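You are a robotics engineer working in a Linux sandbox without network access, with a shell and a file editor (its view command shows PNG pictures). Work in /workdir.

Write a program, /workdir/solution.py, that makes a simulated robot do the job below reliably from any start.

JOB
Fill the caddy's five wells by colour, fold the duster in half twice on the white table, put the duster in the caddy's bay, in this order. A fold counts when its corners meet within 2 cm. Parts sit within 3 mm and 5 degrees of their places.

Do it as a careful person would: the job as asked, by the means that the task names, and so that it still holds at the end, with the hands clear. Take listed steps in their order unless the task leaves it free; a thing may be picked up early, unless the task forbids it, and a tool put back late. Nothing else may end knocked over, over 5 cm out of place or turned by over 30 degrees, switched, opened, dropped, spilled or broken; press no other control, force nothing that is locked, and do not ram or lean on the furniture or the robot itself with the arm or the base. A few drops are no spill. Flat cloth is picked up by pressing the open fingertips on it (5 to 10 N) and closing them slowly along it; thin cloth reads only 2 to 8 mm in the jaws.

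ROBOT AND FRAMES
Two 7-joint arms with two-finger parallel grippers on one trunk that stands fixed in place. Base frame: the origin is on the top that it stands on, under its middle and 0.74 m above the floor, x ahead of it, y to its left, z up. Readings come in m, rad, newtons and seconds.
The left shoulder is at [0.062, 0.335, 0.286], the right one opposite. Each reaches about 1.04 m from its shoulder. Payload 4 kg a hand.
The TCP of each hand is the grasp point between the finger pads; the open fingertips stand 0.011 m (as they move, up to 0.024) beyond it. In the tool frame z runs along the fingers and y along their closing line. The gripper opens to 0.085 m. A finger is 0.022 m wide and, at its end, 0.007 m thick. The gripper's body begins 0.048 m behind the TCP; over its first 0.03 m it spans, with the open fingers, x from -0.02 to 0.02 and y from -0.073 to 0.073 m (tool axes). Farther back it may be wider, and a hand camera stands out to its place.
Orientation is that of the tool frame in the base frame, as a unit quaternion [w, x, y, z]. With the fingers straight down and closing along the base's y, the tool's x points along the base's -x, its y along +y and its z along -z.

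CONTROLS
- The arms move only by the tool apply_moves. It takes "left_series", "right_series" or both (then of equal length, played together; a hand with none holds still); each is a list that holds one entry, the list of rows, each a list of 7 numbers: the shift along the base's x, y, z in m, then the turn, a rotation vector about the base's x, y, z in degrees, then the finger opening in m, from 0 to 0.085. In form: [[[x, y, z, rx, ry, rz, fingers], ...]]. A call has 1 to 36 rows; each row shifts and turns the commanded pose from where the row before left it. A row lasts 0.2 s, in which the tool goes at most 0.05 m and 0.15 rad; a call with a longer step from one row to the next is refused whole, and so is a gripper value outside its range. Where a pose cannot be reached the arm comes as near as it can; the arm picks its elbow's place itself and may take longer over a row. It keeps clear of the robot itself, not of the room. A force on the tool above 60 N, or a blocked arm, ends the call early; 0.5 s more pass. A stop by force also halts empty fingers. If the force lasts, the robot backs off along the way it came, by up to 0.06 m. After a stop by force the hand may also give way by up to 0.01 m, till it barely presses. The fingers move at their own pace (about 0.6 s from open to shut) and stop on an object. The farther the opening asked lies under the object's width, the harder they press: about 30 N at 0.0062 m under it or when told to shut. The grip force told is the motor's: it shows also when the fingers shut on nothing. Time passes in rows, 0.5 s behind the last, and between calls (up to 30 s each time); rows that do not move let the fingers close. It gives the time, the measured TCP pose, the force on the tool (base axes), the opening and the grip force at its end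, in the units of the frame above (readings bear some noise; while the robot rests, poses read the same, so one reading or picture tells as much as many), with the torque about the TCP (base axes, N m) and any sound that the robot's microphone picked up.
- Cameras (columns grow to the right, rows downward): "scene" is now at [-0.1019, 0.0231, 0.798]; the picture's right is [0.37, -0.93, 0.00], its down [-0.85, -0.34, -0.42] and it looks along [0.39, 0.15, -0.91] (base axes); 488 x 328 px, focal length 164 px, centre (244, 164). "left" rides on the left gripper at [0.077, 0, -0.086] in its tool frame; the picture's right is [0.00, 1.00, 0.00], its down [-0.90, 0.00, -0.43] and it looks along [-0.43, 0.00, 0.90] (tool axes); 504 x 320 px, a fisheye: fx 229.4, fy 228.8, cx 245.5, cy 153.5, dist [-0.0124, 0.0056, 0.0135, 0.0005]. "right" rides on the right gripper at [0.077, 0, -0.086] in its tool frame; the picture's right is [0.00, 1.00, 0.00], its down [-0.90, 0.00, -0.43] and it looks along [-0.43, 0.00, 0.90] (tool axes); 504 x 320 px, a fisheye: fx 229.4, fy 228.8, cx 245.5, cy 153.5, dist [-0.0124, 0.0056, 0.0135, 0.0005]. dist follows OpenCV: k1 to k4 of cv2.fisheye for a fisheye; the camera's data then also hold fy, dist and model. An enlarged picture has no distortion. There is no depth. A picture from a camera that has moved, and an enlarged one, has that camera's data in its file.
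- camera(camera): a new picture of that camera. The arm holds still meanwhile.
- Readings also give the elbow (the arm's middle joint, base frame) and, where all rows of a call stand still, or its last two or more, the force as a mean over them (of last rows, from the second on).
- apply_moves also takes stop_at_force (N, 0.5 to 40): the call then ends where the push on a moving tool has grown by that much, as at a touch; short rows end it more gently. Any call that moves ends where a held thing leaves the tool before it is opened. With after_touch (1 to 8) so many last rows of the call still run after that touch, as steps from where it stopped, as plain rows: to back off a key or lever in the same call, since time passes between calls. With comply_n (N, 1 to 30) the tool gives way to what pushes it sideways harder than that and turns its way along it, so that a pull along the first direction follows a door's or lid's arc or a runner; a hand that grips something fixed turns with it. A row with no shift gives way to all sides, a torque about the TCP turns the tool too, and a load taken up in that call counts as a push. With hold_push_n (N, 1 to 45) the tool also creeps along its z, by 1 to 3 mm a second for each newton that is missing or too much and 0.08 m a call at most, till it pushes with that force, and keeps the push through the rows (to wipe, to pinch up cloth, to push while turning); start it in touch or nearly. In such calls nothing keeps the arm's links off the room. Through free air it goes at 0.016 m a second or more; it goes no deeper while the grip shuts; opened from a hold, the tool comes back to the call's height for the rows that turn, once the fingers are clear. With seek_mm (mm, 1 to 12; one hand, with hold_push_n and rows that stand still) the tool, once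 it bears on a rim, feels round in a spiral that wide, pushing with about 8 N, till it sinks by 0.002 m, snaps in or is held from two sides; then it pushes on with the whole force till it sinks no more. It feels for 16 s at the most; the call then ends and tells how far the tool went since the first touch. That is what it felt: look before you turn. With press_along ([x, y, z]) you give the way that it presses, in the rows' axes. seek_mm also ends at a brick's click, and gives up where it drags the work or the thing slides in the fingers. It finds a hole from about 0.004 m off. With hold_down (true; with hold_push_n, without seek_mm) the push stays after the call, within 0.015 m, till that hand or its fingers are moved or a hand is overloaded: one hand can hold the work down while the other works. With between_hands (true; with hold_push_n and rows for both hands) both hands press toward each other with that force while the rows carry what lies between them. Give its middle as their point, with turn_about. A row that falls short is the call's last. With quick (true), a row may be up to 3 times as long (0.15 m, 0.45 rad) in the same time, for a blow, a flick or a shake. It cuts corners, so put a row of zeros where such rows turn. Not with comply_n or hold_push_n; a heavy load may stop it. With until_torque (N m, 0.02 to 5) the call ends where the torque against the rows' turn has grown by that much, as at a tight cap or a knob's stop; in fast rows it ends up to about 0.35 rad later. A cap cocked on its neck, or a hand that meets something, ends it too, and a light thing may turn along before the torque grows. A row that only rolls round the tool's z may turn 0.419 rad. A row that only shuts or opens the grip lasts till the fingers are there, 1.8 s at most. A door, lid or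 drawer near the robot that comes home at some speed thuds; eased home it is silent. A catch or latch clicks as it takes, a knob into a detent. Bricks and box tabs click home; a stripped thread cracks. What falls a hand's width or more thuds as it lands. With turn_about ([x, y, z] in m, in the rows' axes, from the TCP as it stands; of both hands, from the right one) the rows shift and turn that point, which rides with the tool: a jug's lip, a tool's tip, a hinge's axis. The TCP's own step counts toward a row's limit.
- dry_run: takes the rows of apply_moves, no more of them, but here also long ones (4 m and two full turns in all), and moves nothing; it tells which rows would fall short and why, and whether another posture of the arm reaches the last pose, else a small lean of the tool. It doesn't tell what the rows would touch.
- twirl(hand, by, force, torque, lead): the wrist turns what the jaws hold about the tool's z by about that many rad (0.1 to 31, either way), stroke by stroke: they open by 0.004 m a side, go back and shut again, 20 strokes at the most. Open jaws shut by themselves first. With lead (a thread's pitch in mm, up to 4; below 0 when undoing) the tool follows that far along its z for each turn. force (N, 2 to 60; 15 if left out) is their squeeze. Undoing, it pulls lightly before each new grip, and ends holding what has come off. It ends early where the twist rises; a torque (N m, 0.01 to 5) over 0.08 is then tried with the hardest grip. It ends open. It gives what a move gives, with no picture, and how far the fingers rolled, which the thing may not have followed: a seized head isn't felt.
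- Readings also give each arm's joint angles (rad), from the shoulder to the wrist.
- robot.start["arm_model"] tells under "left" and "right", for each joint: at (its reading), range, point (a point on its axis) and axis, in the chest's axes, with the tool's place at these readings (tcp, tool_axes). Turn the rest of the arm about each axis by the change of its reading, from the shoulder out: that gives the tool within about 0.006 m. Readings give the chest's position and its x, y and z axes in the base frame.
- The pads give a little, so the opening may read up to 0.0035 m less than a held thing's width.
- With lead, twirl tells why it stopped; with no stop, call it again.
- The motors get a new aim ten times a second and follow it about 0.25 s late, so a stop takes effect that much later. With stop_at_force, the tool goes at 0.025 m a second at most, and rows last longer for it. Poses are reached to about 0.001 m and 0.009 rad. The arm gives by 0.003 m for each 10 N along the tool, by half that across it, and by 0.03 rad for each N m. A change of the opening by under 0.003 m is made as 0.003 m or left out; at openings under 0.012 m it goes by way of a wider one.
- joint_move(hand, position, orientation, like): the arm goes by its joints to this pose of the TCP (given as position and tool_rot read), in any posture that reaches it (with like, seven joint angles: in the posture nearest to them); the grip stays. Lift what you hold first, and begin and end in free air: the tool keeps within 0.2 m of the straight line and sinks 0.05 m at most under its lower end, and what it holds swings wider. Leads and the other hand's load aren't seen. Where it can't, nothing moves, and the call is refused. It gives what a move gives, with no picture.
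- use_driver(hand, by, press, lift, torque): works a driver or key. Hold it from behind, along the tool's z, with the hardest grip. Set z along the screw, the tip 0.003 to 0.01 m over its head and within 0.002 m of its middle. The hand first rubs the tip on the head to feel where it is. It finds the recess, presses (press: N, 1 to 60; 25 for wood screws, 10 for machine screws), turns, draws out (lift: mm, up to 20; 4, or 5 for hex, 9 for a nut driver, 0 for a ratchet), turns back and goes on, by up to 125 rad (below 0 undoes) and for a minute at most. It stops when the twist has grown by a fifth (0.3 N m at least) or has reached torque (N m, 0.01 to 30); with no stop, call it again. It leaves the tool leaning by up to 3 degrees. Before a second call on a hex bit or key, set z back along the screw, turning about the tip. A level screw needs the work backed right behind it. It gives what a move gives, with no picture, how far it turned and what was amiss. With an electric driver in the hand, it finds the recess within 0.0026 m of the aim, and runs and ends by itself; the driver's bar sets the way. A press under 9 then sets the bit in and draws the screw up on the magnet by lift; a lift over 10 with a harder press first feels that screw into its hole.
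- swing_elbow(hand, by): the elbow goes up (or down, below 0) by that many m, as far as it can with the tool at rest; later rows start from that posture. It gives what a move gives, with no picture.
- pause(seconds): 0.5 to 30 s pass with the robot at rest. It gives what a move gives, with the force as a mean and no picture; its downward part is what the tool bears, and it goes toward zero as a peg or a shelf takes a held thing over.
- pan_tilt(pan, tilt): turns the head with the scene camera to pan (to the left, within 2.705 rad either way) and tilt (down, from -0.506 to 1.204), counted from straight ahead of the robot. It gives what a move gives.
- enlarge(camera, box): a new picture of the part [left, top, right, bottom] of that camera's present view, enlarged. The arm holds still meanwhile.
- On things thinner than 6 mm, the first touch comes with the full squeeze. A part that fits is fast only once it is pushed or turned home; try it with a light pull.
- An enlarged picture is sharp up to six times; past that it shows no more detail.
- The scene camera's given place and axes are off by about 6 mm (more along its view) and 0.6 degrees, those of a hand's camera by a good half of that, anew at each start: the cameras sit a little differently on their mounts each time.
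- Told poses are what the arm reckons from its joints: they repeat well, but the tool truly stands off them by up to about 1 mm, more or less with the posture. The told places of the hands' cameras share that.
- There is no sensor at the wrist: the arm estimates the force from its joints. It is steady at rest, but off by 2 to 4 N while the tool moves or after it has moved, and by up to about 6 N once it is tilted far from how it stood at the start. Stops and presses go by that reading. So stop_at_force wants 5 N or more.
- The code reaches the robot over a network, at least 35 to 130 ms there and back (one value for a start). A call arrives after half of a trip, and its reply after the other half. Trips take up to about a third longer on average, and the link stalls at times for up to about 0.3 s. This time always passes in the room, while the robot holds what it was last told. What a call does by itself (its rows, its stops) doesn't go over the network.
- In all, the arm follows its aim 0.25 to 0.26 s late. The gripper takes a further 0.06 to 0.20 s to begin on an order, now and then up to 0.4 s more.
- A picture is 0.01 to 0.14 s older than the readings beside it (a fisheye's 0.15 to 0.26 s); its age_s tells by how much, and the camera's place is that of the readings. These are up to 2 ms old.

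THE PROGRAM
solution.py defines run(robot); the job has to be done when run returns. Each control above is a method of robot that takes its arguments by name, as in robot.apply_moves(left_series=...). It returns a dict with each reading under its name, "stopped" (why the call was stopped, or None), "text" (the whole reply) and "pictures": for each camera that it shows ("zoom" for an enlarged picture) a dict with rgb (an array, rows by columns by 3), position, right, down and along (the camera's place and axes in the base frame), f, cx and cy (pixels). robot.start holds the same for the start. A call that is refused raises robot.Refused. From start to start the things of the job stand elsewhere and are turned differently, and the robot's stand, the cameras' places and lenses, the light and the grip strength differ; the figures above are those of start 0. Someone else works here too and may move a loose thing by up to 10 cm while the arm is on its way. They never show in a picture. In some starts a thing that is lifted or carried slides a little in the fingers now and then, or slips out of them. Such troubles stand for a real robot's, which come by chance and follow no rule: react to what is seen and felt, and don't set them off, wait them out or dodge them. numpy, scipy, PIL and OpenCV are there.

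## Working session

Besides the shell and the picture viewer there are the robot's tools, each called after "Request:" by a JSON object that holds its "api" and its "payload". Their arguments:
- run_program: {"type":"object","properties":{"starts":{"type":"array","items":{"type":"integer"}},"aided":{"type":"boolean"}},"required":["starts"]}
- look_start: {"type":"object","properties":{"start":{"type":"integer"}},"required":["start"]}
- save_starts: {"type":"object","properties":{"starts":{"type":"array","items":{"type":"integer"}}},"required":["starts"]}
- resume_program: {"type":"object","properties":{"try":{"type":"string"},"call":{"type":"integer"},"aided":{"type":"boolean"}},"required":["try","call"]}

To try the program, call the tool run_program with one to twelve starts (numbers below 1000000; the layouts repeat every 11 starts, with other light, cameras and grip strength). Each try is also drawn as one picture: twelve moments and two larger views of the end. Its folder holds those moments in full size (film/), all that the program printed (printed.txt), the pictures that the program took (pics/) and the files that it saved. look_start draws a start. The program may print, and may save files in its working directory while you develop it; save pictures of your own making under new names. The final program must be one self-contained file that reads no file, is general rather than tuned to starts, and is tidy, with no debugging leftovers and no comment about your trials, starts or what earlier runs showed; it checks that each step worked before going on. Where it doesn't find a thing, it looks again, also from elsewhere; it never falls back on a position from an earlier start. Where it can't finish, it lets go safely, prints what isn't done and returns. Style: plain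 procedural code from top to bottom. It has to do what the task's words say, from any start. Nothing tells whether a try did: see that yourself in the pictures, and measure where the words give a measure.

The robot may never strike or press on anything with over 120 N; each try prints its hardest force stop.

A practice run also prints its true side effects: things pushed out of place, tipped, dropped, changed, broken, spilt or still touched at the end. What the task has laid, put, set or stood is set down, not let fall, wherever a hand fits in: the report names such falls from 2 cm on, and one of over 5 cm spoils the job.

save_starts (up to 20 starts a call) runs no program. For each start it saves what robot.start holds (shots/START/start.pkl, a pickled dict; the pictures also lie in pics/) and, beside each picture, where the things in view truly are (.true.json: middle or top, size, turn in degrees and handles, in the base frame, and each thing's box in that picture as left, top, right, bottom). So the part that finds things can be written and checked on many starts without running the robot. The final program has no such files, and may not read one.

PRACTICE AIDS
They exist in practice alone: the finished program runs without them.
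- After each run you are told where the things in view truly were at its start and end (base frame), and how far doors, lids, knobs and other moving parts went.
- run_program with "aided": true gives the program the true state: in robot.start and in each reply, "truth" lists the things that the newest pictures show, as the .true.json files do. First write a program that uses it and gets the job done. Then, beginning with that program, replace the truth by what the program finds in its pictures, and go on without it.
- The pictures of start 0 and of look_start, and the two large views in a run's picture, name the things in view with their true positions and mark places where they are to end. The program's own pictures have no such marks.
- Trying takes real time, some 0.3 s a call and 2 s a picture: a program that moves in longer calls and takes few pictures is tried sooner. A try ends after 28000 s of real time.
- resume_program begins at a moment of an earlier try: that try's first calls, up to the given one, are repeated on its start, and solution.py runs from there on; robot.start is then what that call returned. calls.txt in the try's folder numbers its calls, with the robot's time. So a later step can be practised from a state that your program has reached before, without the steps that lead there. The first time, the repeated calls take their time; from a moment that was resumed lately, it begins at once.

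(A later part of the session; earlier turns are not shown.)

```bash
cd /workdir; cat src/f_wells.py src/z_run.py; cat dev/hook.py dev/ed.py
```

```text
# ---------------------------------------------------------------- filling the wells

# Leans of the tool at which a part can be stood on the table, and those that only let it be moved.
STANDING_LEANS = (35, 45, 20, 0, -20, -35, -55, -65, -75)
LYING_LEANS = (90, 75, 60, 105, 120, -90, -105, -120)
HOVER = 0.13  # at this height the fingertips pass over every part


def over_well(part, lean, z):
    """The pose over the part's well: the jaws close across the row, the wrist is on its empty end."""
    row = S["wells"]["blue"] - S["wells"]["purple"]
    return wound(S["near"], make_pose(S["wells"][part["colour"]], z, heading(row), lean, opening=0.0))


def lean_for(part):
    """The least lean at which the arm gets down to the part's well with room to spare."""
    for lean in (12, 18, 24, 30, 35, 40):
        poses = [over_well(part, lean, z) for z in (part["grip"], 0.12)]
        if posture(S["near"], poses)[2].min() > 0.06:
            return lean
    raise Stuck(f"the {part['colour']} well is out of reach")


def tilt_toward(axis, yaw):
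    return np.degrees(np.arctan2(axis[:2] @ toward(yaw), axis[2]))


def grip_pose(hand, part, foot, axis, yaw, lean):
    """The pose that grips the part; on a fallen one, the fingertips stay just off the ground."""
    place = foot + axis * part["grip"]
    if not upright(axis):
        tips = 0.0235 * np.cos(np.radians(lean)) + 0.011 * abs(np.sin(np.radians(lean)))
        place = place - 0.01 * axis + at(toward(yaw) * 0.01 * np.sin(np.radians(lean)), tips + 0.003 - part["radius"])
    opening = 2 * part["radius"] + (0.024 if upright(axis) else 0.016)
    return wound(hand, make_pose(place, place[2], yaw, lean, opening=opening))


def grips(hand, part, foot, axis, leans):
    """Poses that grip the part so that it is upright at one of the tool's leans, the clearest first."""
    outward = heading(foot[:2] - S["shoulder"][hand][:2])
    yaws = outward + np.arange(-150, 151, 15) if upright(axis) else heading(axis) + np.array([0, 180])
    things = obstacles(but=part["colour"], duster=False)
    ways = []
    for yaw, (rank, lean) in itertools.product(yaws, enumerate(leans)):
        lean += tilt_toward(axis, yaw)
        if -58 < lean < 41:
            pose = grip_pose(hand, part, foot, axis, yaw, lean)
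            path = np.array([changed(pose, (0, 0, dz)) for dz in (0, 0.04, 0.08, 0.11)])
            if posture(hand, path)[2].min() > 0.03:
                gap = min(gap_to_things(path, things), gap_to_robot(hand, path).min())
                turning = abs(pose[3] - S["aim"][hand][3]) + abs(wrap(yaw - outward)) + 25 * rank
                if gap > 0.002 and gap_to_table(path).min() > 0.008:
                    ways.append((min(gap, gap_to_things(path, S["heap"]) + 0.01, 0.03) - turning * 2e-5, pose))
    return [pose for _, pose in sorted(ways, key=lambda way: -way[0])]


def holds(hand, part):
    return -0.005 < width(hand) - 2 * part["radius"] < 0.003


def held_at(hand, pose=None):
    """Foot and axis of the part in the jaws, as the hand stands or would stand at pose."""
    pose = measured(hand) if pose is None else pose
    return pose[:3] + axes_of(pose) @ S["held"][0], axes_of(pose) @ S["held"][1]


def look_closely(hand, part):
    """Measures the part anew from where the hand stands; tells how far it is off, or None if it's gone."""
    colour = part["colour"]
    foot, axis = S["loose"][colour]
    middle = foot + axis * middle_of(part)
    pic = look(hand, around(middle, 0.045 if upright(axis) else 0.06, 0, part["height"]))
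    if upright(axis):
        score, foot, axis = find_part(pic, part, foot, 0.05)
    else:
        tilt = np.degrees(np.arccos(axis[2]))
        u, score = climb(lambda u: overlap(pic, part, *placed(part, at(u, middle[2]), u[2], tilt)),
                         [*middle[:2], heading(axis)], [0.003, 0.003, 4])
        foot, axis = placed(part, at(u, middle[2]), u[2], tilt)
    trace("close", colour, score, foot, axis)
    if score > 0.62:
        S["loose"][colour] = foot, axis
        return np.linalg.norm(foot + axis * middle_of(part) - middle)
    score, foot, axis = find_part(look(hand), part, middle, 0.25)
    trace("wide", colour, score, foot, axis)
    if score > 0.35:
        S["loose"][colour] = foot, axis
    else:
        S["ruled out"].append(middle[:2])
        del S["loose"][colour]
    return None


def take(hand, part, poses):
    """Looks at the part from close by and grips it in one of the poses; tells whether the jaws hold it."""
    colour = part["colour"]
    was_upright = upright(S["loose"][colour][1])
    pose = next((pose for pose in poses[:4] if travel(hand, changed(pose, z=HOVER), least=HOVER)), None)
    if pose is None:
        return False
    rest()
    note_parts(look(hand), pose, 0.25, but=colour)
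    off = look_closely(hand, part)
    if off is None or off > 0.025 or upright(S["loose"][colour][1]) != was_upright:
        return False
    foot, axis = S["loose"][colour]
    yaw = pose[3] if was_upright else pose[3] + wrap(2 * (heading(axis) - pose[3])) / 2
    pose = grip_pose(hand, part, foot, axis, yaw, pose[4])
    above = changed(pose, z=HOVER)
    if gap_to_things(np.linspace(above, pose, 5), obstacles(but=colour, duster=False)) < 0:
        return False
    S["aim"][hand] = measured(hand)
    down = move(hand, above, changed(pose, z=part["height"] + 0.03)) and move(hand, pose, pose, stop_at_force=12)
    rest()
    if down and was_upright:
        pic = look(hand, around(foot, 0.03, 0, part["height"]))
        xy, score = climb(lambda u: overlap(pic, part, at(u, foot[2]), UP), foot[:2], [0.002, 0.002])
        trace("between", score, xy - foot[:2])
        down = score > 0.5 and np.linalg.norm(xy - foot[:2]) < 0.009
    if down:
        move(hand, changed(pose, opening=2 * part["radius"] + 0.004), changed(pose, opening=0.0))
        rest()
    trace("grip", down, width(hand), measured(hand)[:3] - pose[:3])
    if not (down and holds(hand, part)):
        grip(hand, pose[6])
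        move(hand, changed(S["aim"][hand], z=above[2]))
        return False
    axes = measured_axes(hand)
    S["held"] = axes.T @ (foot - S["now"][hand + "_position"]) * [1, 0, 1], unit(axes.T @ axis * [1, 0, 1])
    del S["loose"][colour]
    S["ruled out"].clear()
    return True


def lowest_hang(part):
    """How far under the TCP the part's foot may slide before the jaws lose it."""
    return max(top for top, radius, _, _ in part["shape"] if radius > 850 * part["radius"]) / 1000 + 0.005


def lost(hand, part):
    """Tells whether the part has left the jaws, and if so looks where it has come to rest."""
    if holds(hand, part):
        return False
    trace("slipped", part["colour"], measured(hand))
    now = S["aim"][hand]
    move(hand, changed(now, opening=0.06), changed(now, z=max(now[2], 0.16), opening=0.06))
    rest(1.5)
    note_parts(look(hand), now, 0.3)
    return True


def refit_held(hand, part):
    """Measures how the part has slid and turned in the jaws; tells whether it still sits well."""
    foot, axis = held_at(hand)
    now, axes = measured(hand), measured_axes(hand)
    pic = look(hand, np.concatenate([around(p, 0.03, p[2], p[2]) for p in (foot - 0.04 * axis, foot + part["height"] * axis)]))

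    def moved(u):
        turn = Rotation.from_rotvec(axes[:, 1] * np.radians(u[1])).as_matrix()
        return now[:3] + turn @ (foot - axis * u[0] - now[:3]), turn @ axis

    def match(u):
        return overlap(pic, part, *moved(u)) - 0.002 * abs(u[1])

    slides = np.arange(0, 0.045, 0.005)
    u, score = climb(match, max(itertools.product(slides, range(-30, 31, 10)), key=match), [0.002, 3])
    v, straight = climb(lambda v: match([v[0], 0]), [max(slides, key=lambda slide: match([slide, 0]))], [0.002])
    trace("held", u, score, v, straight)
    if abs(u[1]) < 4 or score < straight + 0.08:
        u = [v[0], 0]
    foot, axis = moved(u)
    S["held"] = axes.T @ (foot - now[:3]), axes.T @ axis
    return u[1] == 0 and u[0] < 0.016


def carry(hand, part, goal):
    """Takes the part in the jaws to goal, low and slowly; tells whether it is still there."""
    hang, now = lowest_hang(part), S["aim"][hand]
    move(hand, changed(now, z=max(now[2] + 0.02, hang + 0.012)), step=0.02)
    for _ in range(2):
        if not holds(hand, part) or travel(hand, goal, load=hang, least=hang + 0.012, step=0.025):
            break
        raise_elbow(hand)
    rest()
    if lost(hand, part):
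        return False
    if np.abs(S["aim"][hand] - goal)[:3].max() > 0.02:
        raise Stuck(f"there is no clear way for the {part['name']}")
    return True


def draw_from_wall(part):
    """Rolls a part that lies against a wall of the caddy away from it, between open fingers just over the wall."""
    hand = S["near"]
    foot, axis = S["loose"][part["colour"]]
    middle, inward = foot + axis * middle_of(part), toward(heading(axis) + 90)
    inward = inward * np.sign(inward @ (bay_frame()[0] - middle[:2])) * (1 if ground(middle) else -1)
    for lean, turn in itertools.product((0, 15, -15, 30, -30), (0, 180)):
        pose = grip_pose(hand, part, foot, axis, heading(axis) + turn, lean)
        pose[2] += WELL_TOP - ground(middle) - 0.0015
        path = np.array([changed(pose, z=HOVER), pose, changed(pose, inward * 0.05)])
        if fits(hand, path, S["tall"]) and travel(hand, path[0], least=HOVER):
            if move(hand, changed(pose, (0, 0, 0.02))) and move(hand, pose, stop_at_force=8):
                move(hand, path[2], step=0.004, stop_at_force=15)
            rest(1.0)
            move(hand, changed(S["aim"][hand], z=HOVER))
            return True
    return False


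def nudge(part):
    """Pushes a part that can't be gripped toward open table with shut fingers; tells whether there was a way."""
    foot, axis = S["loose"][part["colour"]]
    middle, things = (foot + axis * middle_of(part))[:2], obstacles(but=part["colour"], duster=False)
    near = np.vstack([things[:, :3], robot_feet() + [0, 0, 0.015], [[S["edge"], middle[1], 0.05]]])

    def room(way):
        return (np.linalg.norm(middle + 0.09 * way - near[:, :2], axis=1) - near[:, 2]).min()

    for way, hand, lean in itertools.product(sorted(CIRCLE, key=lambda way: -room(way))[:24], HANDS, (0, 20, 35)):
        behind = middle - way * (part["radius"] + 0.016 + abs(axis[:2] @ way) * part["height"] / 2)
        for yaw in heading(way) + np.array([180, 90, -90, 0]):
            pose = wound(hand, make_pose(behind + 0.024 * np.sin(np.radians(lean)) * toward(yaw), 0.03, yaw, lean, opening=0.0))
            path = np.array([changed(pose, z=HOVER), pose, changed(pose, 0.05 * way), changed(pose, 0.1 * way)])
            if fits(hand, path, things, gap=0.002):
                park(other(hand))
                if travel(hand, path[0], least=HOVER):
                    trace("nudge", hand, path[1], way)
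                    if move(hand, changed(pose, z=0.06)) and move(hand, pose, stop_at_force=8):
                        move(hand, path[3], step=0.004, stop_at_force=10)
                    move(hand, changed(S["aim"][hand], z=HOVER))
                    return True
    return False


def release(hand, part):
    grip(hand, 2 * part["radius"] + 0.014)
    move(hand, changed(S["aim"][hand], z=max(S["aim"][hand][2], part["height"] + 0.05)))


def free_spots(near):
    """Places on the open table, the roomiest and nearest first."""
    spots = np.array(list(itertools.product(np.arange(0.16, S["edge"] - 0.1, 0.04), np.arange(-0.24, 0.25, 0.04))))
    things = obstacles()
    room = (np.linalg.norm(spots[:, None] - things[:, :2], axis=2) - things[:, 2]).min(1)
    cost = np.linalg.norm(spots - near[:2], axis=1) - 5 * np.minimum(room, 0.08)
    return [spots[k] for k in np.argsort(cost) if room[k] > 0.035]


def choose_grip(part, foot, axis):
    """The hand and poses that bring the part furthest: to its well, else upright, else to another place."""
    hands = (S["near"], other(S["near"]))
    options = [("well", hands[0], [lean_for(part)])] if upright(axis) else []
    options += [(aim, hand, leans) for aim, leans in (("stand", STANDING_LEANS), ("lay", LYING_LEANS)) for hand in hands]
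    for aim, hand, leans in options:
        poses = grips(hand, part, foot, axis, leans)
        if poses:
            return aim, hand, poses
    return None, None, []


def set_aside(hand, part, stand):
    """Sets the part in the jaws down on the open table, upright or flat, where it is better to take."""
    now = measured(hand)
    tilt = tilt_toward(held_at(hand)[1], now[3])
    lean = now[4] - tilt + (0 if stand else 90 * np.sign(tilt))
    things = obstacles()
    options = itertools.product(free_spots(now), sorted(range(-150, 151, 30), key=abs))
    for spot, turn in sorted(options, key=lambda option: abs(lean * np.sin(np.radians(option[1]))) > 35):
        pose = wound(hand, make_pose(spot, 0, heading(spot - S["shoulder"][hand][:2]) + turn, lean, opening=0.0))
        foot, axis = held_at(hand, pose)
        pose[:3] += at(spot, 0 if stand else part["radius"]) - foot
        foot, axis = held_at(hand, pose)
        path = np.array([changed(pose, (0, 0, dz), opening=0.06) for dz in (0, 0.05, 0.1)])
        next_leans = [lean_for(part)] if stand else STANDING_LEANS
        if fits(hand, path, things) and gap_to_table(path).min() > 0.008 and grips(S["near"], part, foot, axis, next_leans):
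            break
    else:
        raise Stuck(f"there is no room to set the {part['name']} down")
    if carry(hand, part, changed(pose, z=max(pose[2] + 0.03, lowest_hang(part) + 0.015))):
        refit_held(hand, part)
        pose[4] -= np.clip(tilt_toward(held_at(hand)[1], pose[3]), -25, 25) if stand else 0
        foot, axis = held_at(hand, pose)
        pose[2] += (0 if stand else part["radius"]) - foot[2]
        foot, axis = held_at(hand, pose)
        move(hand, changed(pose, z=max(pose[2] + 0.012, S["aim"][hand][2])), changed(pose, (0, 0, 0.012)), step=0.02)
        move(hand, changed(pose, (0, 0, -0.01)), step=0.003, stop_at_force=6)
        release(hand, part)
        S["loose"][part["colour"]] = foot, axis


def match_in_well(pic, part, well, z=WELL_FLOOR):
    wall = part["radius"] * 1000 + 4.5
    sunk = dict(part, shape=((18, wall, wall, LABEL),) + tuple(row for row in part["shape"] if row[0] > 18))
    return overlap(pic, sunk, at(well, z), UP)


def seated(part):
    """Whether the near hand's camera shows the part standing on its well's floor."""
    well = S["wells"][part["colour"]]
    pic = look(S["near"], around(well, 0.04, 0, part["height"] + 0.02))
    down, perched = (match_in_well(pic, part, well, z) for z in (WELL_FLOOR, WELL_FLOOR + 0.012))
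    trace("seated", down, perched)
    return down > max(perched, 0.55) or down > max(perched + 0.12, 0.45)


def found_in_well(part):
    """Looks from the side whether a part that is missing stands in its well."""
    if not view(S["near"], at(S["wells"][part["colour"]], 0.03), 0.25, 35, (0, 30, -30, 60, -60)):
        return False
    refind_wells(look(S["near"]))
    return seated(part)


def follow_caddy(pic):
    """Measures anew where the filled caddy stands, by the parts in its wells; tells whether they showed."""
    wells = np.array([S["wells"][part["colour"]] for part in PARTS])
    middle = wells.mean(0)

    def moved(u):
        return middle + u[:2] + turned(wells - middle, u[2])

    def match(u):
        return np.mean(sorted(match_in_well(pic, part, well) for part, well in zip(PARTS, moved(u)))[2:])

    starts = [np.zeros(3)]
    if match(starts[0]) > 0.55:
        trace("caddy stays", match(starts[0]))
        return True
    for part, well in zip(PARTS, wells):
        _, _, stats, centres = cv2.connectedComponentsWithStats((colour_map(pic, part["colour"]) > 0.5).astype(np.uint8))
        for index in 1 + np.argsort(-stats[1:, cv2.CC_STAT_AREA])[:2]:
            xy = on_level(pic, centres[index], middle_of(part))[:2]
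            starts += [np.append(xy - middle - turned(well - middle, turn), turn) for turn in range(-30, 31, 5)]
    u, score = climb(match, max(starts, key=match), [0.003, 0.003, 1.5])
    trace("caddy", match(starts[0]), u, score)
    if score > 0.55:
        S["wells"] = {part["colour"]: well for part, well in zip(PARTS, moved(u))}
    return score > 0.55


def follow_well(part):
    """Measures the part's well from over it and moves the others with it; tells whether it was where expected."""
    hand, well = S["near"], S["wells"][part["colour"]]
    xy, score = find_well(look(hand, around(well, 0.035, 0, WELL_TOP)), part, well, 0.012)
    trace("well", score, xy, xy - well)
    if score > 0.25:
        S["wells"] = {colour: place + xy - well for colour, place in S["wells"].items()}
        return True
    move(hand, changed(S["aim"][hand], z=0.22), step=0.025)
    rest()
    refind_wells(look(hand))
    return False


def put_in_well(part):
    """Carries the part in the jaws to its well and sets it in."""
    hand, colour = S["near"], part["colour"]
    lean = measured(hand)[4] - tilt_toward(held_at(hand)[1], measured(hand)[3])
    for _ in range(3):
        if not carry(hand, part, over_well(part, lean, lowest_hang(part) + WELL_TOP + 0.025)):
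            return
        ready = follow_well(part)
        if ready:
            break
    if not (refit_held(hand, part) and ready):
        set_aside(hand, part, True)
        return
    well = S["wells"][colour]
    S["aim"][hand] = measured(hand)
    above = changed(S["aim"][hand], at(well, WELL_TOP + 0.012) - held_at(hand)[0])
    move(hand, above, above, step=0.02)
    if lost(hand, part):
        return
    for _ in range(3):
        off = well - held_at(hand)[0][:2]
        trace("above", off)
        if np.linalg.norm(off) < 0.0004:
            break
        move(hand, changed(S["aim"][hand], (*off * 0.8, -0.002)))
    move(hand, changed(S["aim"][hand], (0, 0, WELL_FLOOR - held_at(hand)[0][2])), step=0.003, stop_at_force=7)
    trace("down", held_at(hand)[0] - at(well, 0), S["now"]["stopped"], S["now"][hand + "_force"])
    for search in ({}, {"seek_mm": 4}):
        if held_at(hand)[0][2] > 0.014 and holds(hand, part):
            play({hand: np.array([S["aim"][hand]] * 3)}, hold_push_n=8, press_along=[0, 0, -1], **search)
            trace("push", search, held_at(hand)[0] - at(well, 0), S["now"]["text"][-200:])
    if held_at(hand)[0][2] > 0.017 and holds(hand, part):
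        set_aside(hand, part, True)
        return
    well = held_at(hand)[0][:2]
    release(hand, part)
    rest()
    S["wells"][colour] = well
    if seated(part):
        S["filled"].add(colour)
    else:
        S["loose"][colour] = placed(part, at(well, 0.04), 0, 30)


def fill_wells():
    for part in PARTS:
        colour = part["colour"]
        for attempt in range(24):
            if attempt and colour not in S["loose"] and found_in_well(part):
                S["filled"].add(colour)
                break
            if colour not in S["loose"]:
                survey([part])
            if colour not in S["loose"]:
                S["ruled out"].clear()
                continue
            if not upright(S["loose"][colour][1]) and not study_fallen(part):
                del S["loose"][colour]
                continue
            aim, hand, poses = choose_grip(part, *S["loose"][colour])
            trace("plan", colour, aim, hand)
            if aim is None:
                if not any(shift(part) for shift in ((nudge, draw_from_wall) if attempt % 3 == 2 else (draw_from_wall, nudge))):
                    raise Stuck(f"the {part['name']} can't be gripped where it is")
                continue
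            park(other(hand))
            if take(hand, part, poses):
                if aim == "well":
                    put_in_well(part)
                else:
                    set_aside(hand, part, aim == "stand")
            if colour in S["filled"]:
                survey([])
                break
        else:
            raise Stuck(f"the {part['name']} did not get into its well")


# ---------------------------------------------------------------- the job

def begin(robot):
    start = robot.start
    S.clear()
    S.update(robot=robot, now=start, aim={}, shoulder={}, lens={}, white={}, wells={}, loose={}, filled=set(),
             mount={camera: np.zeros(6) for camera in HANDS + ("scene",)},
             tall=np.zeros((0, 4)), heap=np.zeros((0, 4)), wall=True, edge=0.58)
    S["ruled out"] = []
    for hand in HANDS:
        joints = np.array(start["arm_model"][hand]["point"]) + start["chest position"]
        S["shoulder"][hand] = at(joints[0], joints[1, 2])
        S["aim"][hand] = make_pose((0, 0), 0, 0)
        resync(hand)
        S["lens"][hand] = prepare(start["pictures"][hand], hand)
        S["lens"][hand].update(tcp=np.array(start[hand + "_position"]), tool=measured_axes(hand))
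    S["white"].clear()


def look_round():
    """Parks the arms and finds the table, the caddy and the parts."""
    for hand in HANDS:
        draw_in(hand)
        if abs(S["now"][hand + "_joint angles"][2]) > 0.5:
            unwind(hand)
        park(hand)
    S["now"] = S["robot"].pan_tilt(pan=0.0, tilt=1.2)
    S["lens"]["scene"] = look("scene")
    table = look("scene", [[x, y, 0] for x in (-0.2, 0.8) for y in (-0.75, 0.75)])
    survey_table(table)
    locate_caddy()
    trace("wells", S["wells"])
    calibrate_on_wells()
    trace("wells", S["wells"], S["mount"][S["near"]])
    survey(PARTS)
    find_open_edges(table, calibrate_on_parts())


def let_go_safely():
    """Sets down what the hands still hold and draws them in."""
    rest()
    for hand in HANDS:
        if holding(hand):
            move(hand, changed(S["aim"][hand], z=0.025), step=0.005, stop_at_force=8)
            let_go(hand, opening=width(hand) + 0.014)
        draw_in(hand)


def run(robot):
    begin(robot)
    try:
        look_round()
        fill_wells()
        park(S["near"])
        dump("wells")
        fold_duster()
    except (Stuck, robot.Refused) as trouble:
        steps = [f"the {part['colour']} well is not filled" for part in PARTS if part["colour"] not in S["filled"]]
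        print(f"Not done: {', '.join(steps + ['the duster is not folded in the bay'])}. Why: {trouble}")
        let_go_safely()


# ---- practice only
import time as _time
_LOG = open("log.txt", "w")
_T = {"t": 0, "n": 0, "truth": {}, "t0": _time.time()}
np.set_printoptions(precision=4, suppress=True, linewidth=200)
def trace(*a):
    print("[%d %.0fs]" % (_T["n"], _T["t"]), *[round(float(x), 4) if isinstance(x, (float, np.floating)) else x for x in a], file=_LOG, flush=True)
class _Robot:
    def __init__(self, robot):
        self._r = robot; self.start = robot.start; self.Refused = robot.Refused
        self._see(robot.start)
    def _see(self, r):
        _T["t"] = r.get("time_s", _T["t"])
        for t in r.get("truth", []) or []:
            old = _T["truth"].get(t["name"])
            _T["truth"][t["name"]] = t
    def __getattr__(self, name):
        def call(**kw):
            try:
                r = getattr(self._r, name)(**kw)
            except self._r.Refused as e:
                trace("REFUSED", name, str(e)[:300]); raise
            _T["n"] += 1
            self._see(r)
            if name == "dry_run":
                if "fall short" in r["text"]: trace("DRY", r["text"][:200])
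            elif r.get("stopped") and "stop_at_force" not in kw: trace("STOP", name, r["stopped"][:150])
            elif name == "apply_moves":
                extra = [l for l in r["text"].split("\n") if "short" in l or "sound" in l or "heard" in l]
                if extra: trace("NOTE", extra)
            if name in ("camera", "enlarge") and "truth" in r:
                import json
                with open("truth.jsonl", "a") as f: f.write(json.dumps({"n": _T["n"], "t": _T["t"], "pos": [float(x) for x in list(r["pictures"].values())[0]["position"]], "truth": r["truth"]}) + "\n")
            return r
        return call
def dump(name):
    import pickle
    def slim(p): return {k: v for k, v in p.items() if k not in ("hsv", "balanced") and k not in HUES}
    d = {k: v for k, v in S.items() if k not in ("robot", "landmarks", "head saw")}
    d["lens"] = {k: slim(v) for k, v in S["lens"].items()}
    d["calls"] = _T["n"]
    pickle.dump(d, open(name + ".pkl", "wb"))
def _note(tag, pic):
    import pickle
    _T["k"] = _T.get("k", 0) + 1
    cv2.imwrite("s%02d_%s.png" % (_T["k"], tag), pic["rgb"][:, :, ::-1])
    t = _T["truth"].get("duster", {})
    c = np.array(t.get("own_corners", np.zeros((4, 3)))); d = np.linalg.norm(c[:, None] - c, axis=2)
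    trace("TRUE", _T["k"], tag, (c * 1000).round().astype(int).tolist(), t.get("lies_open"), "dist", np.sort(d[np.triu_indices(4, 1)] * 1000).round().astype(int).tolist())
    pickle.dump((tag, {k: v for k, v in pic.items() if k not in ("hsv", "balanced") and k not in HUES}, t, S["white"].get(pic["camera"])), open("s%02d.pk" % _T["k"], "wb"))
_map_duster = map_duster
def map_duster(pic, spots, z):
    _note("seen" if pic["camera"] == "scene" or z > 0.01 else "side", pic); dump("at%d" % _T["n"]); return _map_duster(pic, spots, z)
_run = run
def run(robot):
    try:
        _run(_Robot(robot))
    finally:
        dump("end")
        trace("END wall", _time.time() - _T["t0"], "cpu", _time.process_time())
_fold_duster, _see_duster = fold_duster, see_duster
_CAP = 1700
def _start():
    import os, re
    m = re.search(r"start(\d+)", os.getcwd())
    return int(m[1]) if m else int(abs(S["shoulder"]["left"][2] + S["edge"] + S["wells"]["red"][0]) * 1e6)
def fold_duster():
    n = _start(); _T["cloth"] = _T["t"]
    S["variant"], S["variant2"] = (n % 2), (n // 2) % 2
    trace("variants", __import__("os").getcwd(), n, S["variant"], S["variant2"])
    _fold_duster()
def see_duster(z=0.002):
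    seen = _see_duster(z)
    if _T["t"] - _T.get("cloth", _T["t"]) > _CAP: raise Stuck("practice time is up")
    return seen
def peek(tag, *hands):
    for hand in hands: _note(tag, look(hand))
def true_heights(tips):
    c = np.array(_T["truth"]["duster"]["own_corners"])
    return [c[np.argmin(np.linalg.norm(c[:, :2] - tip, axis=1)), 2] for tip in tips]
def glance(tag):
    if not _T.get("glances"): return
    look("scene")
    trace("GL", tag, (np.array(_T["truth"]["duster"]["own_corners"]) * 1000).round().astype(int).tolist())
def side_peek():
    if _T.get("glances"): _note("mid", look("scene", [[x, y, z] for x in (0.1, 0.55) for y in (-0.3, 0.3) for z in (0, 0.1)]))

_corner_gap = corner_gap
def corner_gap(seen, corner):
    gap = _corner_gap(seen, corner)
    if _EXTRA:
        for turn in (-50, 50):
            tip, z = corner["tip"], seen["level"]; middle = tip + 0.025 * corner["inward"]
            hand = min(HANDS, key=lambda hand: np.linalg.norm(S["aim"][hand][:2] - tip))
            if view(hand, at(tip, z), 0.22, 30, [heading(corner["inward"]) + 180 + turn - heading(tip - S["shoulder"][hand][:2])]):
                trace("extra", turn, layer_gap(map_duster(look(hand, around(middle, 0.075, z, z)), around(middle, 0.02)[:, :2], z), corner))
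    return gap
_EXTRA = False
def sub(path, old, new, count=1):
    path='/workdir/src/'+path if '/' not in path else path
    s=open(path).read()
    assert s.count(old)>=1, (path, old[:60])
    open(path,'w').write(s.replace(old,new,count))
def between(path, a, b, new):
    path='/workdir/src/'+path if '/' not in path else path
    s=open(path).read(); i=s.index(a); j=s.index(b,i) if b else len(s)
    open(path,'w').write(s[:i]+new+s[j:])
B,G,H,I,F,Z='b_arm.py','g_duster.py','h_cloth.py','i_fold.py','f_wells.py','z_run.py'
```

```bash
cd /workdir; sed -n 228,292p src/i_fold.py; cat src/g_duster.py
```

```text
    """The pose of that yaw and lean, tipped so that its wrist leads along out, whose lower fingertip stands at spot and z."""
    pose, tip = make_pose(spot, z, yaw, lean, opening=opening), tipping(out, tilt)
    pose = oriented(pose, tip @ axes_of(pose))
    pose[:3] -= tip @ at(np.sign(tilt) * out * opening / 2, 0) + (0.024 - 0.013 * (opening / OPEN) ** 2) * axes_of(pose)[:, 2]
    return pose


def at_brink(spot, out):
    """Where, on the line through spot along out, a fingertip that points back along it just clears the table's edge."""
    brink, inland = min(S["edges"], key=lambda edge: out @ toward(edge[1]))
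    room = 0.006 + 0.011 * abs(out @ toward(inland + 90)) - (brink - spot) @ toward(inland)
    return spot + out * room / max(-out @ toward(inland), 0.1)


def clear_at_brink(hand, poses):
    """Whether the hand can take the poses, clear of things and, but for its fingers, of the table."""
    centres, radii = balls_at(poses)
    gaps = np.hypot(np.maximum(beyond_edges(centres), 0), np.maximum(centres[..., 2], 0)) - radii
    return gaps[:, 6:].min() > 0.004 and fits(hand, poses, obstacles(duster=False), 0.05)


def face_grips(edge, out, bite, least_tilt, hands):
    """The ways to take by its faces, about bite deep, cloth whose edge stands out over the table's toward out."""
    spot = at_brink(edge, out)
    if beyond_edges(spot + 0.01 * out) - beyond_edges(spot) < 0.007 or not -0.004 < (edge - spot) @ out - bite < 0.009:
        return
    for tilt, lean, hand, turn in itertools.product(range(55, least_tilt - 1, -10), (0, -15, 15), hands, (90, -90)):
        yaw = wound(hand, edgewise(spot, 0, heading(out) + turn, lean, out, 0, 0))[3]
        dip = min(0.036 - OPEN * np.sin(np.radians(tilt)), -0.022)
        reach = [edgewise(spot + off * out, z, yaw, lean, out, tilt, OPEN)
                 for off, z in ((bite + 0.012, 0.05), (bite + 0.012, dip), (0.014, dip), (0, dip + 0.008), (0, 0.002))]
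        if posture(hand, np.array(reach))[2].min() > 0.05 and clear_at_brink(hand, through(reach[0], reach[1:])):
            shut = np.array([edgewise(spot, 0.002, yaw, lean, out, tilt, opening) for opening in (*np.linspace(0.07, 0.014, 7), 0)])
            if clear_at_brink(hand, shut):
                yield {"hand": hand, "spot": spot, "out": out, "turn": turn, "yaw": yaw, "lean": lean, "tilt": tilt,
                       "approach": reach[:1], "reach": reach[1:], "shut": shut}


def take_by_faces(seen, grip):
    """Makes the grip at the table's edge, if the duster still lies as seen; tells whether the jaws hold it."""
    hand, way = grip["hand"], grip["approach"]
    park(other(hand))
    if not (travel(hand, way[0]) and move(hand, *way)):
        return False
    if unmoved(seen):
        if move(hand, *grip["reach"], step=0.025):
            peek("under", hand)
            play({hand: grip["shut"]})
            rest(1.0)
            trace("taken", width(hand))
            peek("taken", hand)
            if holding(hand):
                return True
        move(hand, changed(S["aim"][hand], opening=OPEN), grip["reach"][0], step=0.025)
    move(hand, *way[::-1], step=0.025)
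    return False


def slide_to_brink(seen, corners, table_edge, edges, suits):
    """Slides the duster until one of its edges (place, way out, bite) stands over the table's and its corners suit.

    Gives where its corners then ought to be, or None if there is no way.
    """
    (brink, inland), goals = table_edge, []
    for (edge, out, bite), aside, slant in itertools.product(edges, np.arange(-0.2, 0.21, 0.01), (0, -12, 12, -25, 25)):
# ---------------------------------------------------------------- seeing the duster

SIDE = 0.309
FINE = 0.001
PACE = 0.002  # from one point of a stretch of hem to the next


def duster_patch(pic, places, z):
    """Which of the places belong to the largest orange patch on the table."""
    orange = (from_above(pic, colour_map(pic, "orange"), places, z) > 0.5) & (places[..., 0] < S["edge"] + (0.01 if S["wall"] else 0.1))
    labels, count = ndimage.label(orange)
    if not count:
        return orange
    return ndimage.binary_fill_holes(labels == 1 + np.argmax(np.bincount(labels[orange])[1:]))


def map_duster(pic, spots, z):
    """What the picture shows round the spots, seen from above: places, the duster's patch and its shade."""
    low, high = spots.min(0) - 0.04, spots.max(0) + 0.04
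    places = np.dstack(np.meshgrid(np.arange(low[0], high[0], FINE), np.arange(low[1], high[1], FINE), indexing="ij"))
    shade = np.log(from_above(pic, pic["balanced"][..., 1], places, z, 1.0) + 0.02).astype(np.float32)
    seen = {"pic": pic, "level": z, "places": places, "patch": duster_patch(pic, places, z), "shade": shade}
    return dict(seen, corners=find_corners(seen))


def see_duster(z=0.002):
    """Maps the duster with the head's camera, or with a hand's where that can't see it."""
    for hand, place in [("scene", None)] + [(h, (0.2, y)) for y in (0, 0.3, -0.3) for h in HANDS]:
        if hand == "scene" or view(hand, at(place, 0), 0.45, 10, (0, 40, -40)):
            wide = look(hand, [[x, y, 0] for x in (-0.15, 0.65) for y in (-0.6, 0.6)] if hand == "scene" else None)
            spots = MAP[duster_patch(wide, MAP, z)]
            if len(spots) > 50:
                close = look(hand, [around(spot, 0.03, z, z) for spot in spots[::5]])
                return map_duster(close, spots, z)
    raise Stuck("the duster was not found on the table")


def nudged(image, shift):
    """The map as seen shift (in cells) further on."""
    return cv2.warpAffine(image, np.array([[1, 0, -shift[1]], [0, 1, -shift[0]]], float), image.shape[::-1],
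                          borderMode=cv2.BORDER_REPLICATE)


def along_line(image, way, first, last):
    """The map's mean from first to last cells along way."""
    steps = np.arange(first, last + 1, 2)
    return sum(nudged(image, way * step) for step in steps) / len(steps)


def read_map(seen, image, spots):
    return ndimage.map_coordinates(image, np.moveaxis((spots - seen["places"][0, 0]) / FINE, -1, 0), order=1, mode="nearest")


def free_depth(seen, tip, inward):
    """How far in from a corner's tip the cloth lies smooth."""
    depths = np.arange(0.018, 0.08, 0.002)
    spots = tip + depths[:, None, None] * inward + np.linspace(-0.006, 0.006, 5)[:, None] * left_of(inward)
    shade = read_map(seen, ndimage.gaussian_filter(seen["shade"], 1.5), spots)
    rough = ((np.abs(shade - np.median(shade[:4])) > 0.2) | (read_map(seen, seen["patch"] * 1.0, spots) < 0.5)).any(1)
    return depths[np.argmax(rough)] if rough.any() else depths[-1]


def find_corners(seen):
    """The duster's corners that show, where two dark hems end at a right angle, the clearest first."""
    shade, patch = ndimage.gaussian_filter(seen["shade"], 0.8), seen["patch"].astype(np.float32)
    turns = np.arange(0, 360, 10)
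    arms = np.zeros((2, len(turns)) + patch.shape, np.float32)
    for k, turn in enumerate(turns):
        way = toward(turn)
        across = left_of(way) * 5.5
        inner, outer = nudged(shade, across) - shade, nudged(shade, -across) - shade
        hem = np.clip(np.minimum(np.minimum(inner, outer + 0.08), 0.95 - inner) / 0.28, 0, 1) * patch * nudged(patch, across)
        for side, sign in enumerate((1, -1)):
            beyond = along_line(hem, sign * way, -15, -7)
            arms[side, (k + side * 18) % 36] = along_line(hem, sign * way, 7, 25) - 0.5 * beyond
    scores = np.array([np.minimum(arms[0], np.roll(arms[1], -spread, axis=0)) - 0.04 * abs(spread - 9) for spread in (8, 9, 10)])
    best = scores.max((0, 1))
    corners = []
    for i, j in np.argwhere((best == ndimage.maximum_filter(best, 21)) & (best > 0.45)):
        spread, k = np.unravel_index(np.argmax(scores[:, :, i, j]), scores.shape[:2])
        inward = toward(turns[k] + 40 + 5 * spread)
        tip = seen["places"][i, j] - 0.0035 * inward
        outside = np.round([i, j] + 11 * toward(heading(inward) + np.array([-110, 110, 180])).T).astype(int)
        bare = 1 - patch[tuple(np.clip(outside, 0, np.array(patch.shape) - 1).T)].mean()
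        if all(np.linalg.norm(tip - corner["tip"]) > 0.01 for corner in corners):
            corners.append({"tip": tip, "inward": inward, "clear": best[i, j], "bare": bare, "depth": free_depth(seen, tip, inward)})
    return sorted(corners, key=lambda corner: -corner["clear"])


def outline_of(seen):
    """The points of the duster's outline, the way into the cloth at each, and which lie on the dark hem."""
    contours, _ = cv2.findContours(seen["patch"].astype(np.uint8), cv2.RETR_EXTERNAL, cv2.CHAIN_APPROX_NONE)
    outline = seen["places"][0, 0] + max(contours, key=len)[:, 0, ::-1] * FINE
    inward = toward(heading((np.roll(outline, -8, axis=0) - np.roll(outline, 8, axis=0)).T) + 90).T
    shades = [read_map(seen, seen["shade"], outline + depth * inward) for depth in (0.002, 0.01)]
    return outline, inward, ndimage.median_filter(shades[1] - shades[0], 9, mode="wrap") > 0.22


def hem_runs(seen):
    """The unbroken stretches of hem on the duster's outline, anticlockwise: points, ways along, and how far in it lies smooth."""
    outline = ndimage.gaussian_filter1d(outline_of(seen)[0], 2, axis=0, mode="wrap")
    length = np.append(0, np.cumsum(np.linalg.norm(np.diff(outline, axis=0), axis=1)))
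    points = np.array([np.interp(np.arange(0, length[-1], PACE), length, column) for column in outline.T]).T
    ways = toward(heading((np.roll(points, -3, axis=0) - np.roll(points, 3, axis=0)).T)).T
    spots = points + np.arange(72)[:, None, None] * FINE * left_of(ways.T).T
    shade = read_map(seen, ndimage.gaussian_filter(seen["shade"], 0.6), spots)
    step = (shade[5:11] - shade[1:7] - np.abs(shade[9:15] - shade[5:11])).max(0)
    crossed = np.median(np.abs(np.roll(shade, 1, axis=1) - np.roll(shade, -1, axis=1))[8:16], axis=0) > 0.14
    bent = np.sum(np.roll(ways, 7, axis=0) * np.roll(ways, -7, axis=0), axis=1) < 0.62
    good = ndimage.median_filter(step > 0.17, 11, mode="wrap") & ~crossed & ~bent
    rough = (np.abs(shade[12:] - shade[9:-3]) > 0.16) | (read_map(seen, seen["patch"] * 1.0, spots[12:]) < 0.5)
    free = (10 + np.where(rough.any(0), rough.argmax(0), len(rough))) * FINE
    order = np.roll(np.arange(len(good)), -np.argmin(good))
    labels, count = ndimage.label(good[order])
    runs = [order[labels == k + 1] for k in range(count)]
    return [{"points": points[run], "ways": ways[run], "free": free[run]} for run in runs if len(run) > 20]


def four_corners(seen, hemmed=False):
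    """Where the sides of a four-sided patch meet, anticlockwise: the tip and the ways to the next and the last corner.

    With hemmed, only the hem counts as a side. A corner whose sides don't show is None.
    """
    outline, inward, hem = outline_of(seen)
    box = cv2.boxPoints(cv2.minAreaRect((outline * 1000).astype(np.float32))).astype(float) / 1000
    box = box[np.argsort(heading((box - box.mean(0)).T))]
    corners = []
    for k, rough in enumerate(box):
        sides, lines = [box[k - 3] - rough, box[k - 1] - rough], []
        for side, across in (sides, sides[::-1]):
            along, off = (outline - rough) @ unit(side), (outline - rough) @ unit(across)
            near = (along > 0.025) & (along < 0.48 * np.linalg.norm(side)) & (off < 0.045) & (inward @ unit(across) > 0.9)
            points = outline[near & (hem | (not hemmed))]
            if len(points) > 0.14 * np.linalg.norm(side) / FINE:
                fit = cv2.fitLine((points * 1000).astype(np.float32), cv2.DIST_HUBER, 0, 0.01, 0.01).ravel().astype(float)
                lines.append((fit[:2] * np.sign(fit[:2] @ side), fit[2:] / 1000))
        if len(lines) < 2 or abs(lines[0][0] @ lines[1][0]) > 0.4:
            corners.append(None)
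            continue
        tip = np.linalg.solve([left_of(way) for way, _ in lines], [left_of(way) @ point for way, point in lines])
        corners.append({"tip": tip, "ways": [way for way, _ in lines]})
    return corners


def judged(seen, meet, inward):
    """The corner that belongs where two hems would meet, with how it lies: flat, rough, or hidden under the cloth."""
    tip = meet
    near = [(np.linalg.norm(corner["tip"] - tip), corner["clear"], corner["inward"] @ inward) for corner in seen["corners"]]
    outline, _, hem = outline_of(seen)
    apart = np.linalg.norm(outline - tip, axis=1)
    if any(off < 0.012 and clear > 0.9 and square_on > 0.9 for off, clear, square_on in near):
        lies, close = "flat", outline[apart < apart.min() + 0.015]
        tip = close[np.argsort(close @ inward)[:3]].mean(0)
    elif (any(off < 0.09 and clear > 0.8 or off < 0.007 for off, clear, _ in near)
          or hem[apart < apart.min() + 0.012].mean() > 0.8):
        lies = "rough"
    else:
        lies = "hidden"
    return {"tip": tip, "meet": meet, "inward": inward, "lies": lies}


def sheet_corners(seen):
    """The judged corners of a duster that lies nearly open, as far as their hems show."""
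    corners = four_corners(seen, hemmed=True) if share_open(seen) > 0.85 else []
    return [judged(seen, corner["tip"], unit(sum(corner["ways"]))) for corner in corners if corner]


def tip_shown(seen, corner):
    """Where a corner's tip shows, counted from where its hems would meet, and how far that shifts as it rises; None if they don't show."""
    eye, ways = seen["pic"]["pose"][0], np.array([turned(corner["inward"], turn) for turn in (45, -45)])
    slant = (corner["meet"] - eye[:2]) / eye[2]
    outline = (outline_of(seen)[0] - corner["meet"]) @ ways.T if seen["patch"].any() else np.zeros((0, 2))
    hems = [outline[(np.abs(outline[:, k]) < 0.015) & (np.abs(outline[:, 1 - k] - 0.055) < 0.02), k] for k in (0, 1)]
    if min(len(hem) for hem in hems) < 10:
        return None
    close = (outline[np.linalg.norm(outline, axis=1) < 0.05] - [np.median(hem) for hem in hems]) @ ways
    return close[np.argsort(close @ (0.6 * unit(slant) - corner["inward"]))[-3:]].mean(0), slant


def creases_of(seen, tips):
    """The two pairs of facing edge middles, each with the way in from there, by which a flat duster can be folded."""
    outline, middles = outline_of(seen)[0], []
    for a, b in zip(tips, np.roll(tips, -1, axis=0)):
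        middle, inward = (a + b) / 2, left_of(unit(b - a))
        near = outline[np.argsort(np.linalg.norm(outline - middle, axis=1))[:20]]
        middles.append({"spot": middle + inward * np.mean((near - middle) @ inward), "inward": inward})
    return sorted(zip(middles, middles[2:]), key=lambda pair: abs(pair[0]["inward"][0]))


def slackest(corners):
    """The two corners of the open duster that lie too close to each other by the most, and by how much."""
    tips = np.array([corner["tip"] for corner in corners])
    skew = np.linalg.norm(tips[0] - tips[2]) - np.linalg.norm(tips[1] - tips[3])
    lacks = [(SIDE - side, k, k - 3) for k, side in enumerate(sides_of(tips))] + [(0.66 * skew, 1, 3), (-0.66 * skew, 0, 2)]
    lack, a, b = max(lacks)
    return [corners[a], corners[b]], lack


def sides_of(corners):
    return np.linalg.norm(np.roll(corners, -1, axis=0) - corners, axis=1)


def share_open(seen):
    return seen["patch"].sum() * (FINE / SIDE) ** 2


def unmoved(seen):
    """Whether the head's camera shows no cloth beside the place where the duster was seen. A second alarm in a row is ignored."""
    if S.pop("alarm", False) or seen["pic"]["camera"] != "scene":
        return True
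    spots = seen["places"][seen["patch"]][::400]
    places = square(spots.mean(0), 0.33, 0.002)
    pic = look("scene", [around(spot, 0.07) for spot in spots])
    now, before = (from_above(p, colour_map(p, "orange"), places, 0.002) > 0.5 for p in (pic, seen["pic"]))
    value = from_above(pic, pic["hsv"][..., 2], places, 0.002)
    now &= value > 0.5 * np.median(value[before])
    new = now & ~ndimage.binary_dilation(before, iterations=2) & (places[..., 0] < S["edge"] - 0.005)
    new &= ndimage.binary_propagation(now & before, mask=now)
    trace("unmoved", new.sum(), now.sum())
    S["alarm"] = new.sum() >= 60
    return not S["alarm"]


def folded_corners(seen, way):
    """The corners of the folded duster, anticlockwise, first the two of the side that faces way; None if it isn't four-sided."""
    corners = four_corners(seen)
    if None in corners:
        return None
    tips = np.array([corner["tip"] for corner in corners])
    return np.roll(tips, -np.argmax((tips + np.roll(tips, -1, axis=0)) @ way), axis=0)


def moved(corners, place, turn, share=1.0):
    """The corners on that share of the way on which their middle goes to place and they turn."""
    middle = corners.mean(0)
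    return middle + share * (place - middle) + turned(corners - middle, share * turn)


def refitted(seen, corners, usable):
    """The corners of the folded duster, moved to fit the usable points of its outline; None if they don't."""
    def misses(shift):
        tips = moved(corners, shift[:2], shift[2])
        return np.min([to_segment(outline, a, b) for a, b in zip(tips, np.roll(tips, 1, axis=0))], axis=0)

    outline = outline_of(seen)[0][::3]
    outline = outline[usable(outline)]
    if len(outline) < 40:
        return None
    best = optimize.least_squares(misses, [*corners.mean(0), 0], loss="soft_l1", f_scale=0.002, x_scale=[0.001, 0.001, 0.3]).x
    trace("refit", best, np.percentile(misses(best), [50, 85, 100]), moved(corners, best[:2], best[2]).round(3).tolist())
    return moved(corners, best[:2], best[2]) if np.percentile(misses(best), 85) < 0.006 else None


def found_again(seen, corners):
    """The corners of the folded duster, which may have been slid and may hang over the table's edge; None if its shape has changed."""
    return refitted(seen, moved(corners, seen["places"][seen["patch"]].mean(0), 0), lambda points: beyond_edges(points) < -0.008)


def dragged(corners, out):
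    """The corners of the folded duster, which is held on the side of out, going by the part of it that still lies flat."""
    limit = (corners @ out).min() + 0.1
    seen = map_duster(look("scene", [around(corner, 0.05) for corner in corners]), corners, 0.005)
    tips = refitted(seen, corners, lambda points: points @ out < limit) if seen["patch"].any() else None
    return corners if tips is None else tips


def layers_of(seen):
    """Maps of the folded duster: how much redder than the cloth it is, as the hem is, and where no crease or edge runs."""
    red, green, _ = np.moveaxis(seen["pic"]["balanced"], 2, 0)
    red = np.where(glaring(seen["pic"]), green / 0.6, red)
    red, green = (from_above(seen["pic"], image, seen["places"], seen["level"]) + 0.002 for image in (red, green))
    tint = ndimage.gaussian_filter(green / red, 0.6)
    return np.median(tint[seen["patch"]]) - tint, ndimage.gaussian_gradient_magnitude(np.log(red + 0.02), 1.2) < 0.05


def flapped(seen):
    """Whether hem shows far inside the folded duster's outline, as it does where a layer has turned over."""
    return np.sum((layers_of(seen)[0] > 0.06) & (ndimage.distance_transform_edt(seen["patch"]) * FINE > 0.03)) > 60


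def layer_gap(seen, corner):
    """How far apart the tips of the layers look at the pack's free corner. The top layer's ends where a hem or a crease begins."""
    places, patch, out = seen["places"], seen["patch"], -corner["inward"]
    inner = patch & (np.linalg.norm(places - corner["tip"] + 0.075 * out, axis=2) < 0.02)
    if not inner.any():
        return np.inf
    redder, smooth = layers_of(seen)
    hem = patch & (redder > 0.04)
    labels, _ = ndimage.label(ndimage.binary_opening(patch & smooth & ~hem))
    top, cloth = places[labels == 1 + np.argmax(np.bincount(labels[inner], minlength=2)[1:])], places[patch]
    end = top[np.argsort(top @ out)[-3:]].mean(0)
    hemmed = all(np.sum(np.linalg.norm(places[hem] - end - turned(0.014 * out, turn), axis=1) < 0.007) > 15 for turn in (-118, 118))
    tips = [end + 0.007 * out] + [cloth[np.argmax(cloth @ turned(out, turn))] for turn in (-32, 32)]
    trace("tips", np.array(tips).round(4).tolist(), hemmed)
    return cdist(tips, tips).max() if hemmed and cdist(tips, [corner["tip"]]).min() < 0.025 else np.inf


def corner_gap(seen, corner):
    """The gap between the layers' tips as a hand's camera sees it aslant from outside, so that standing up counts too."""
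    tip, z = corner["tip"], seen["level"]
    middle = tip + 0.025 * corner["inward"]
    for off, hand in itertools.product((180, 150, 210, 120, 240), sorted(HANDS, key=lambda hand: np.linalg.norm(S["shoulder"][hand][:2] - tip))):
        if view(hand, at(tip, z), 0.22, 30, [heading(corner["inward"]) + off - heading(tip - S["shoulder"][hand][:2])]):
            seen = map_duster(look(hand, around(middle, 0.075, z, z)), around(middle, 0.02)[:, :2], z)
            break
    gap = layer_gap(seen, corner)
    trace("gap", gap, hand, off, tip, corner["inward"])
    return gap
```

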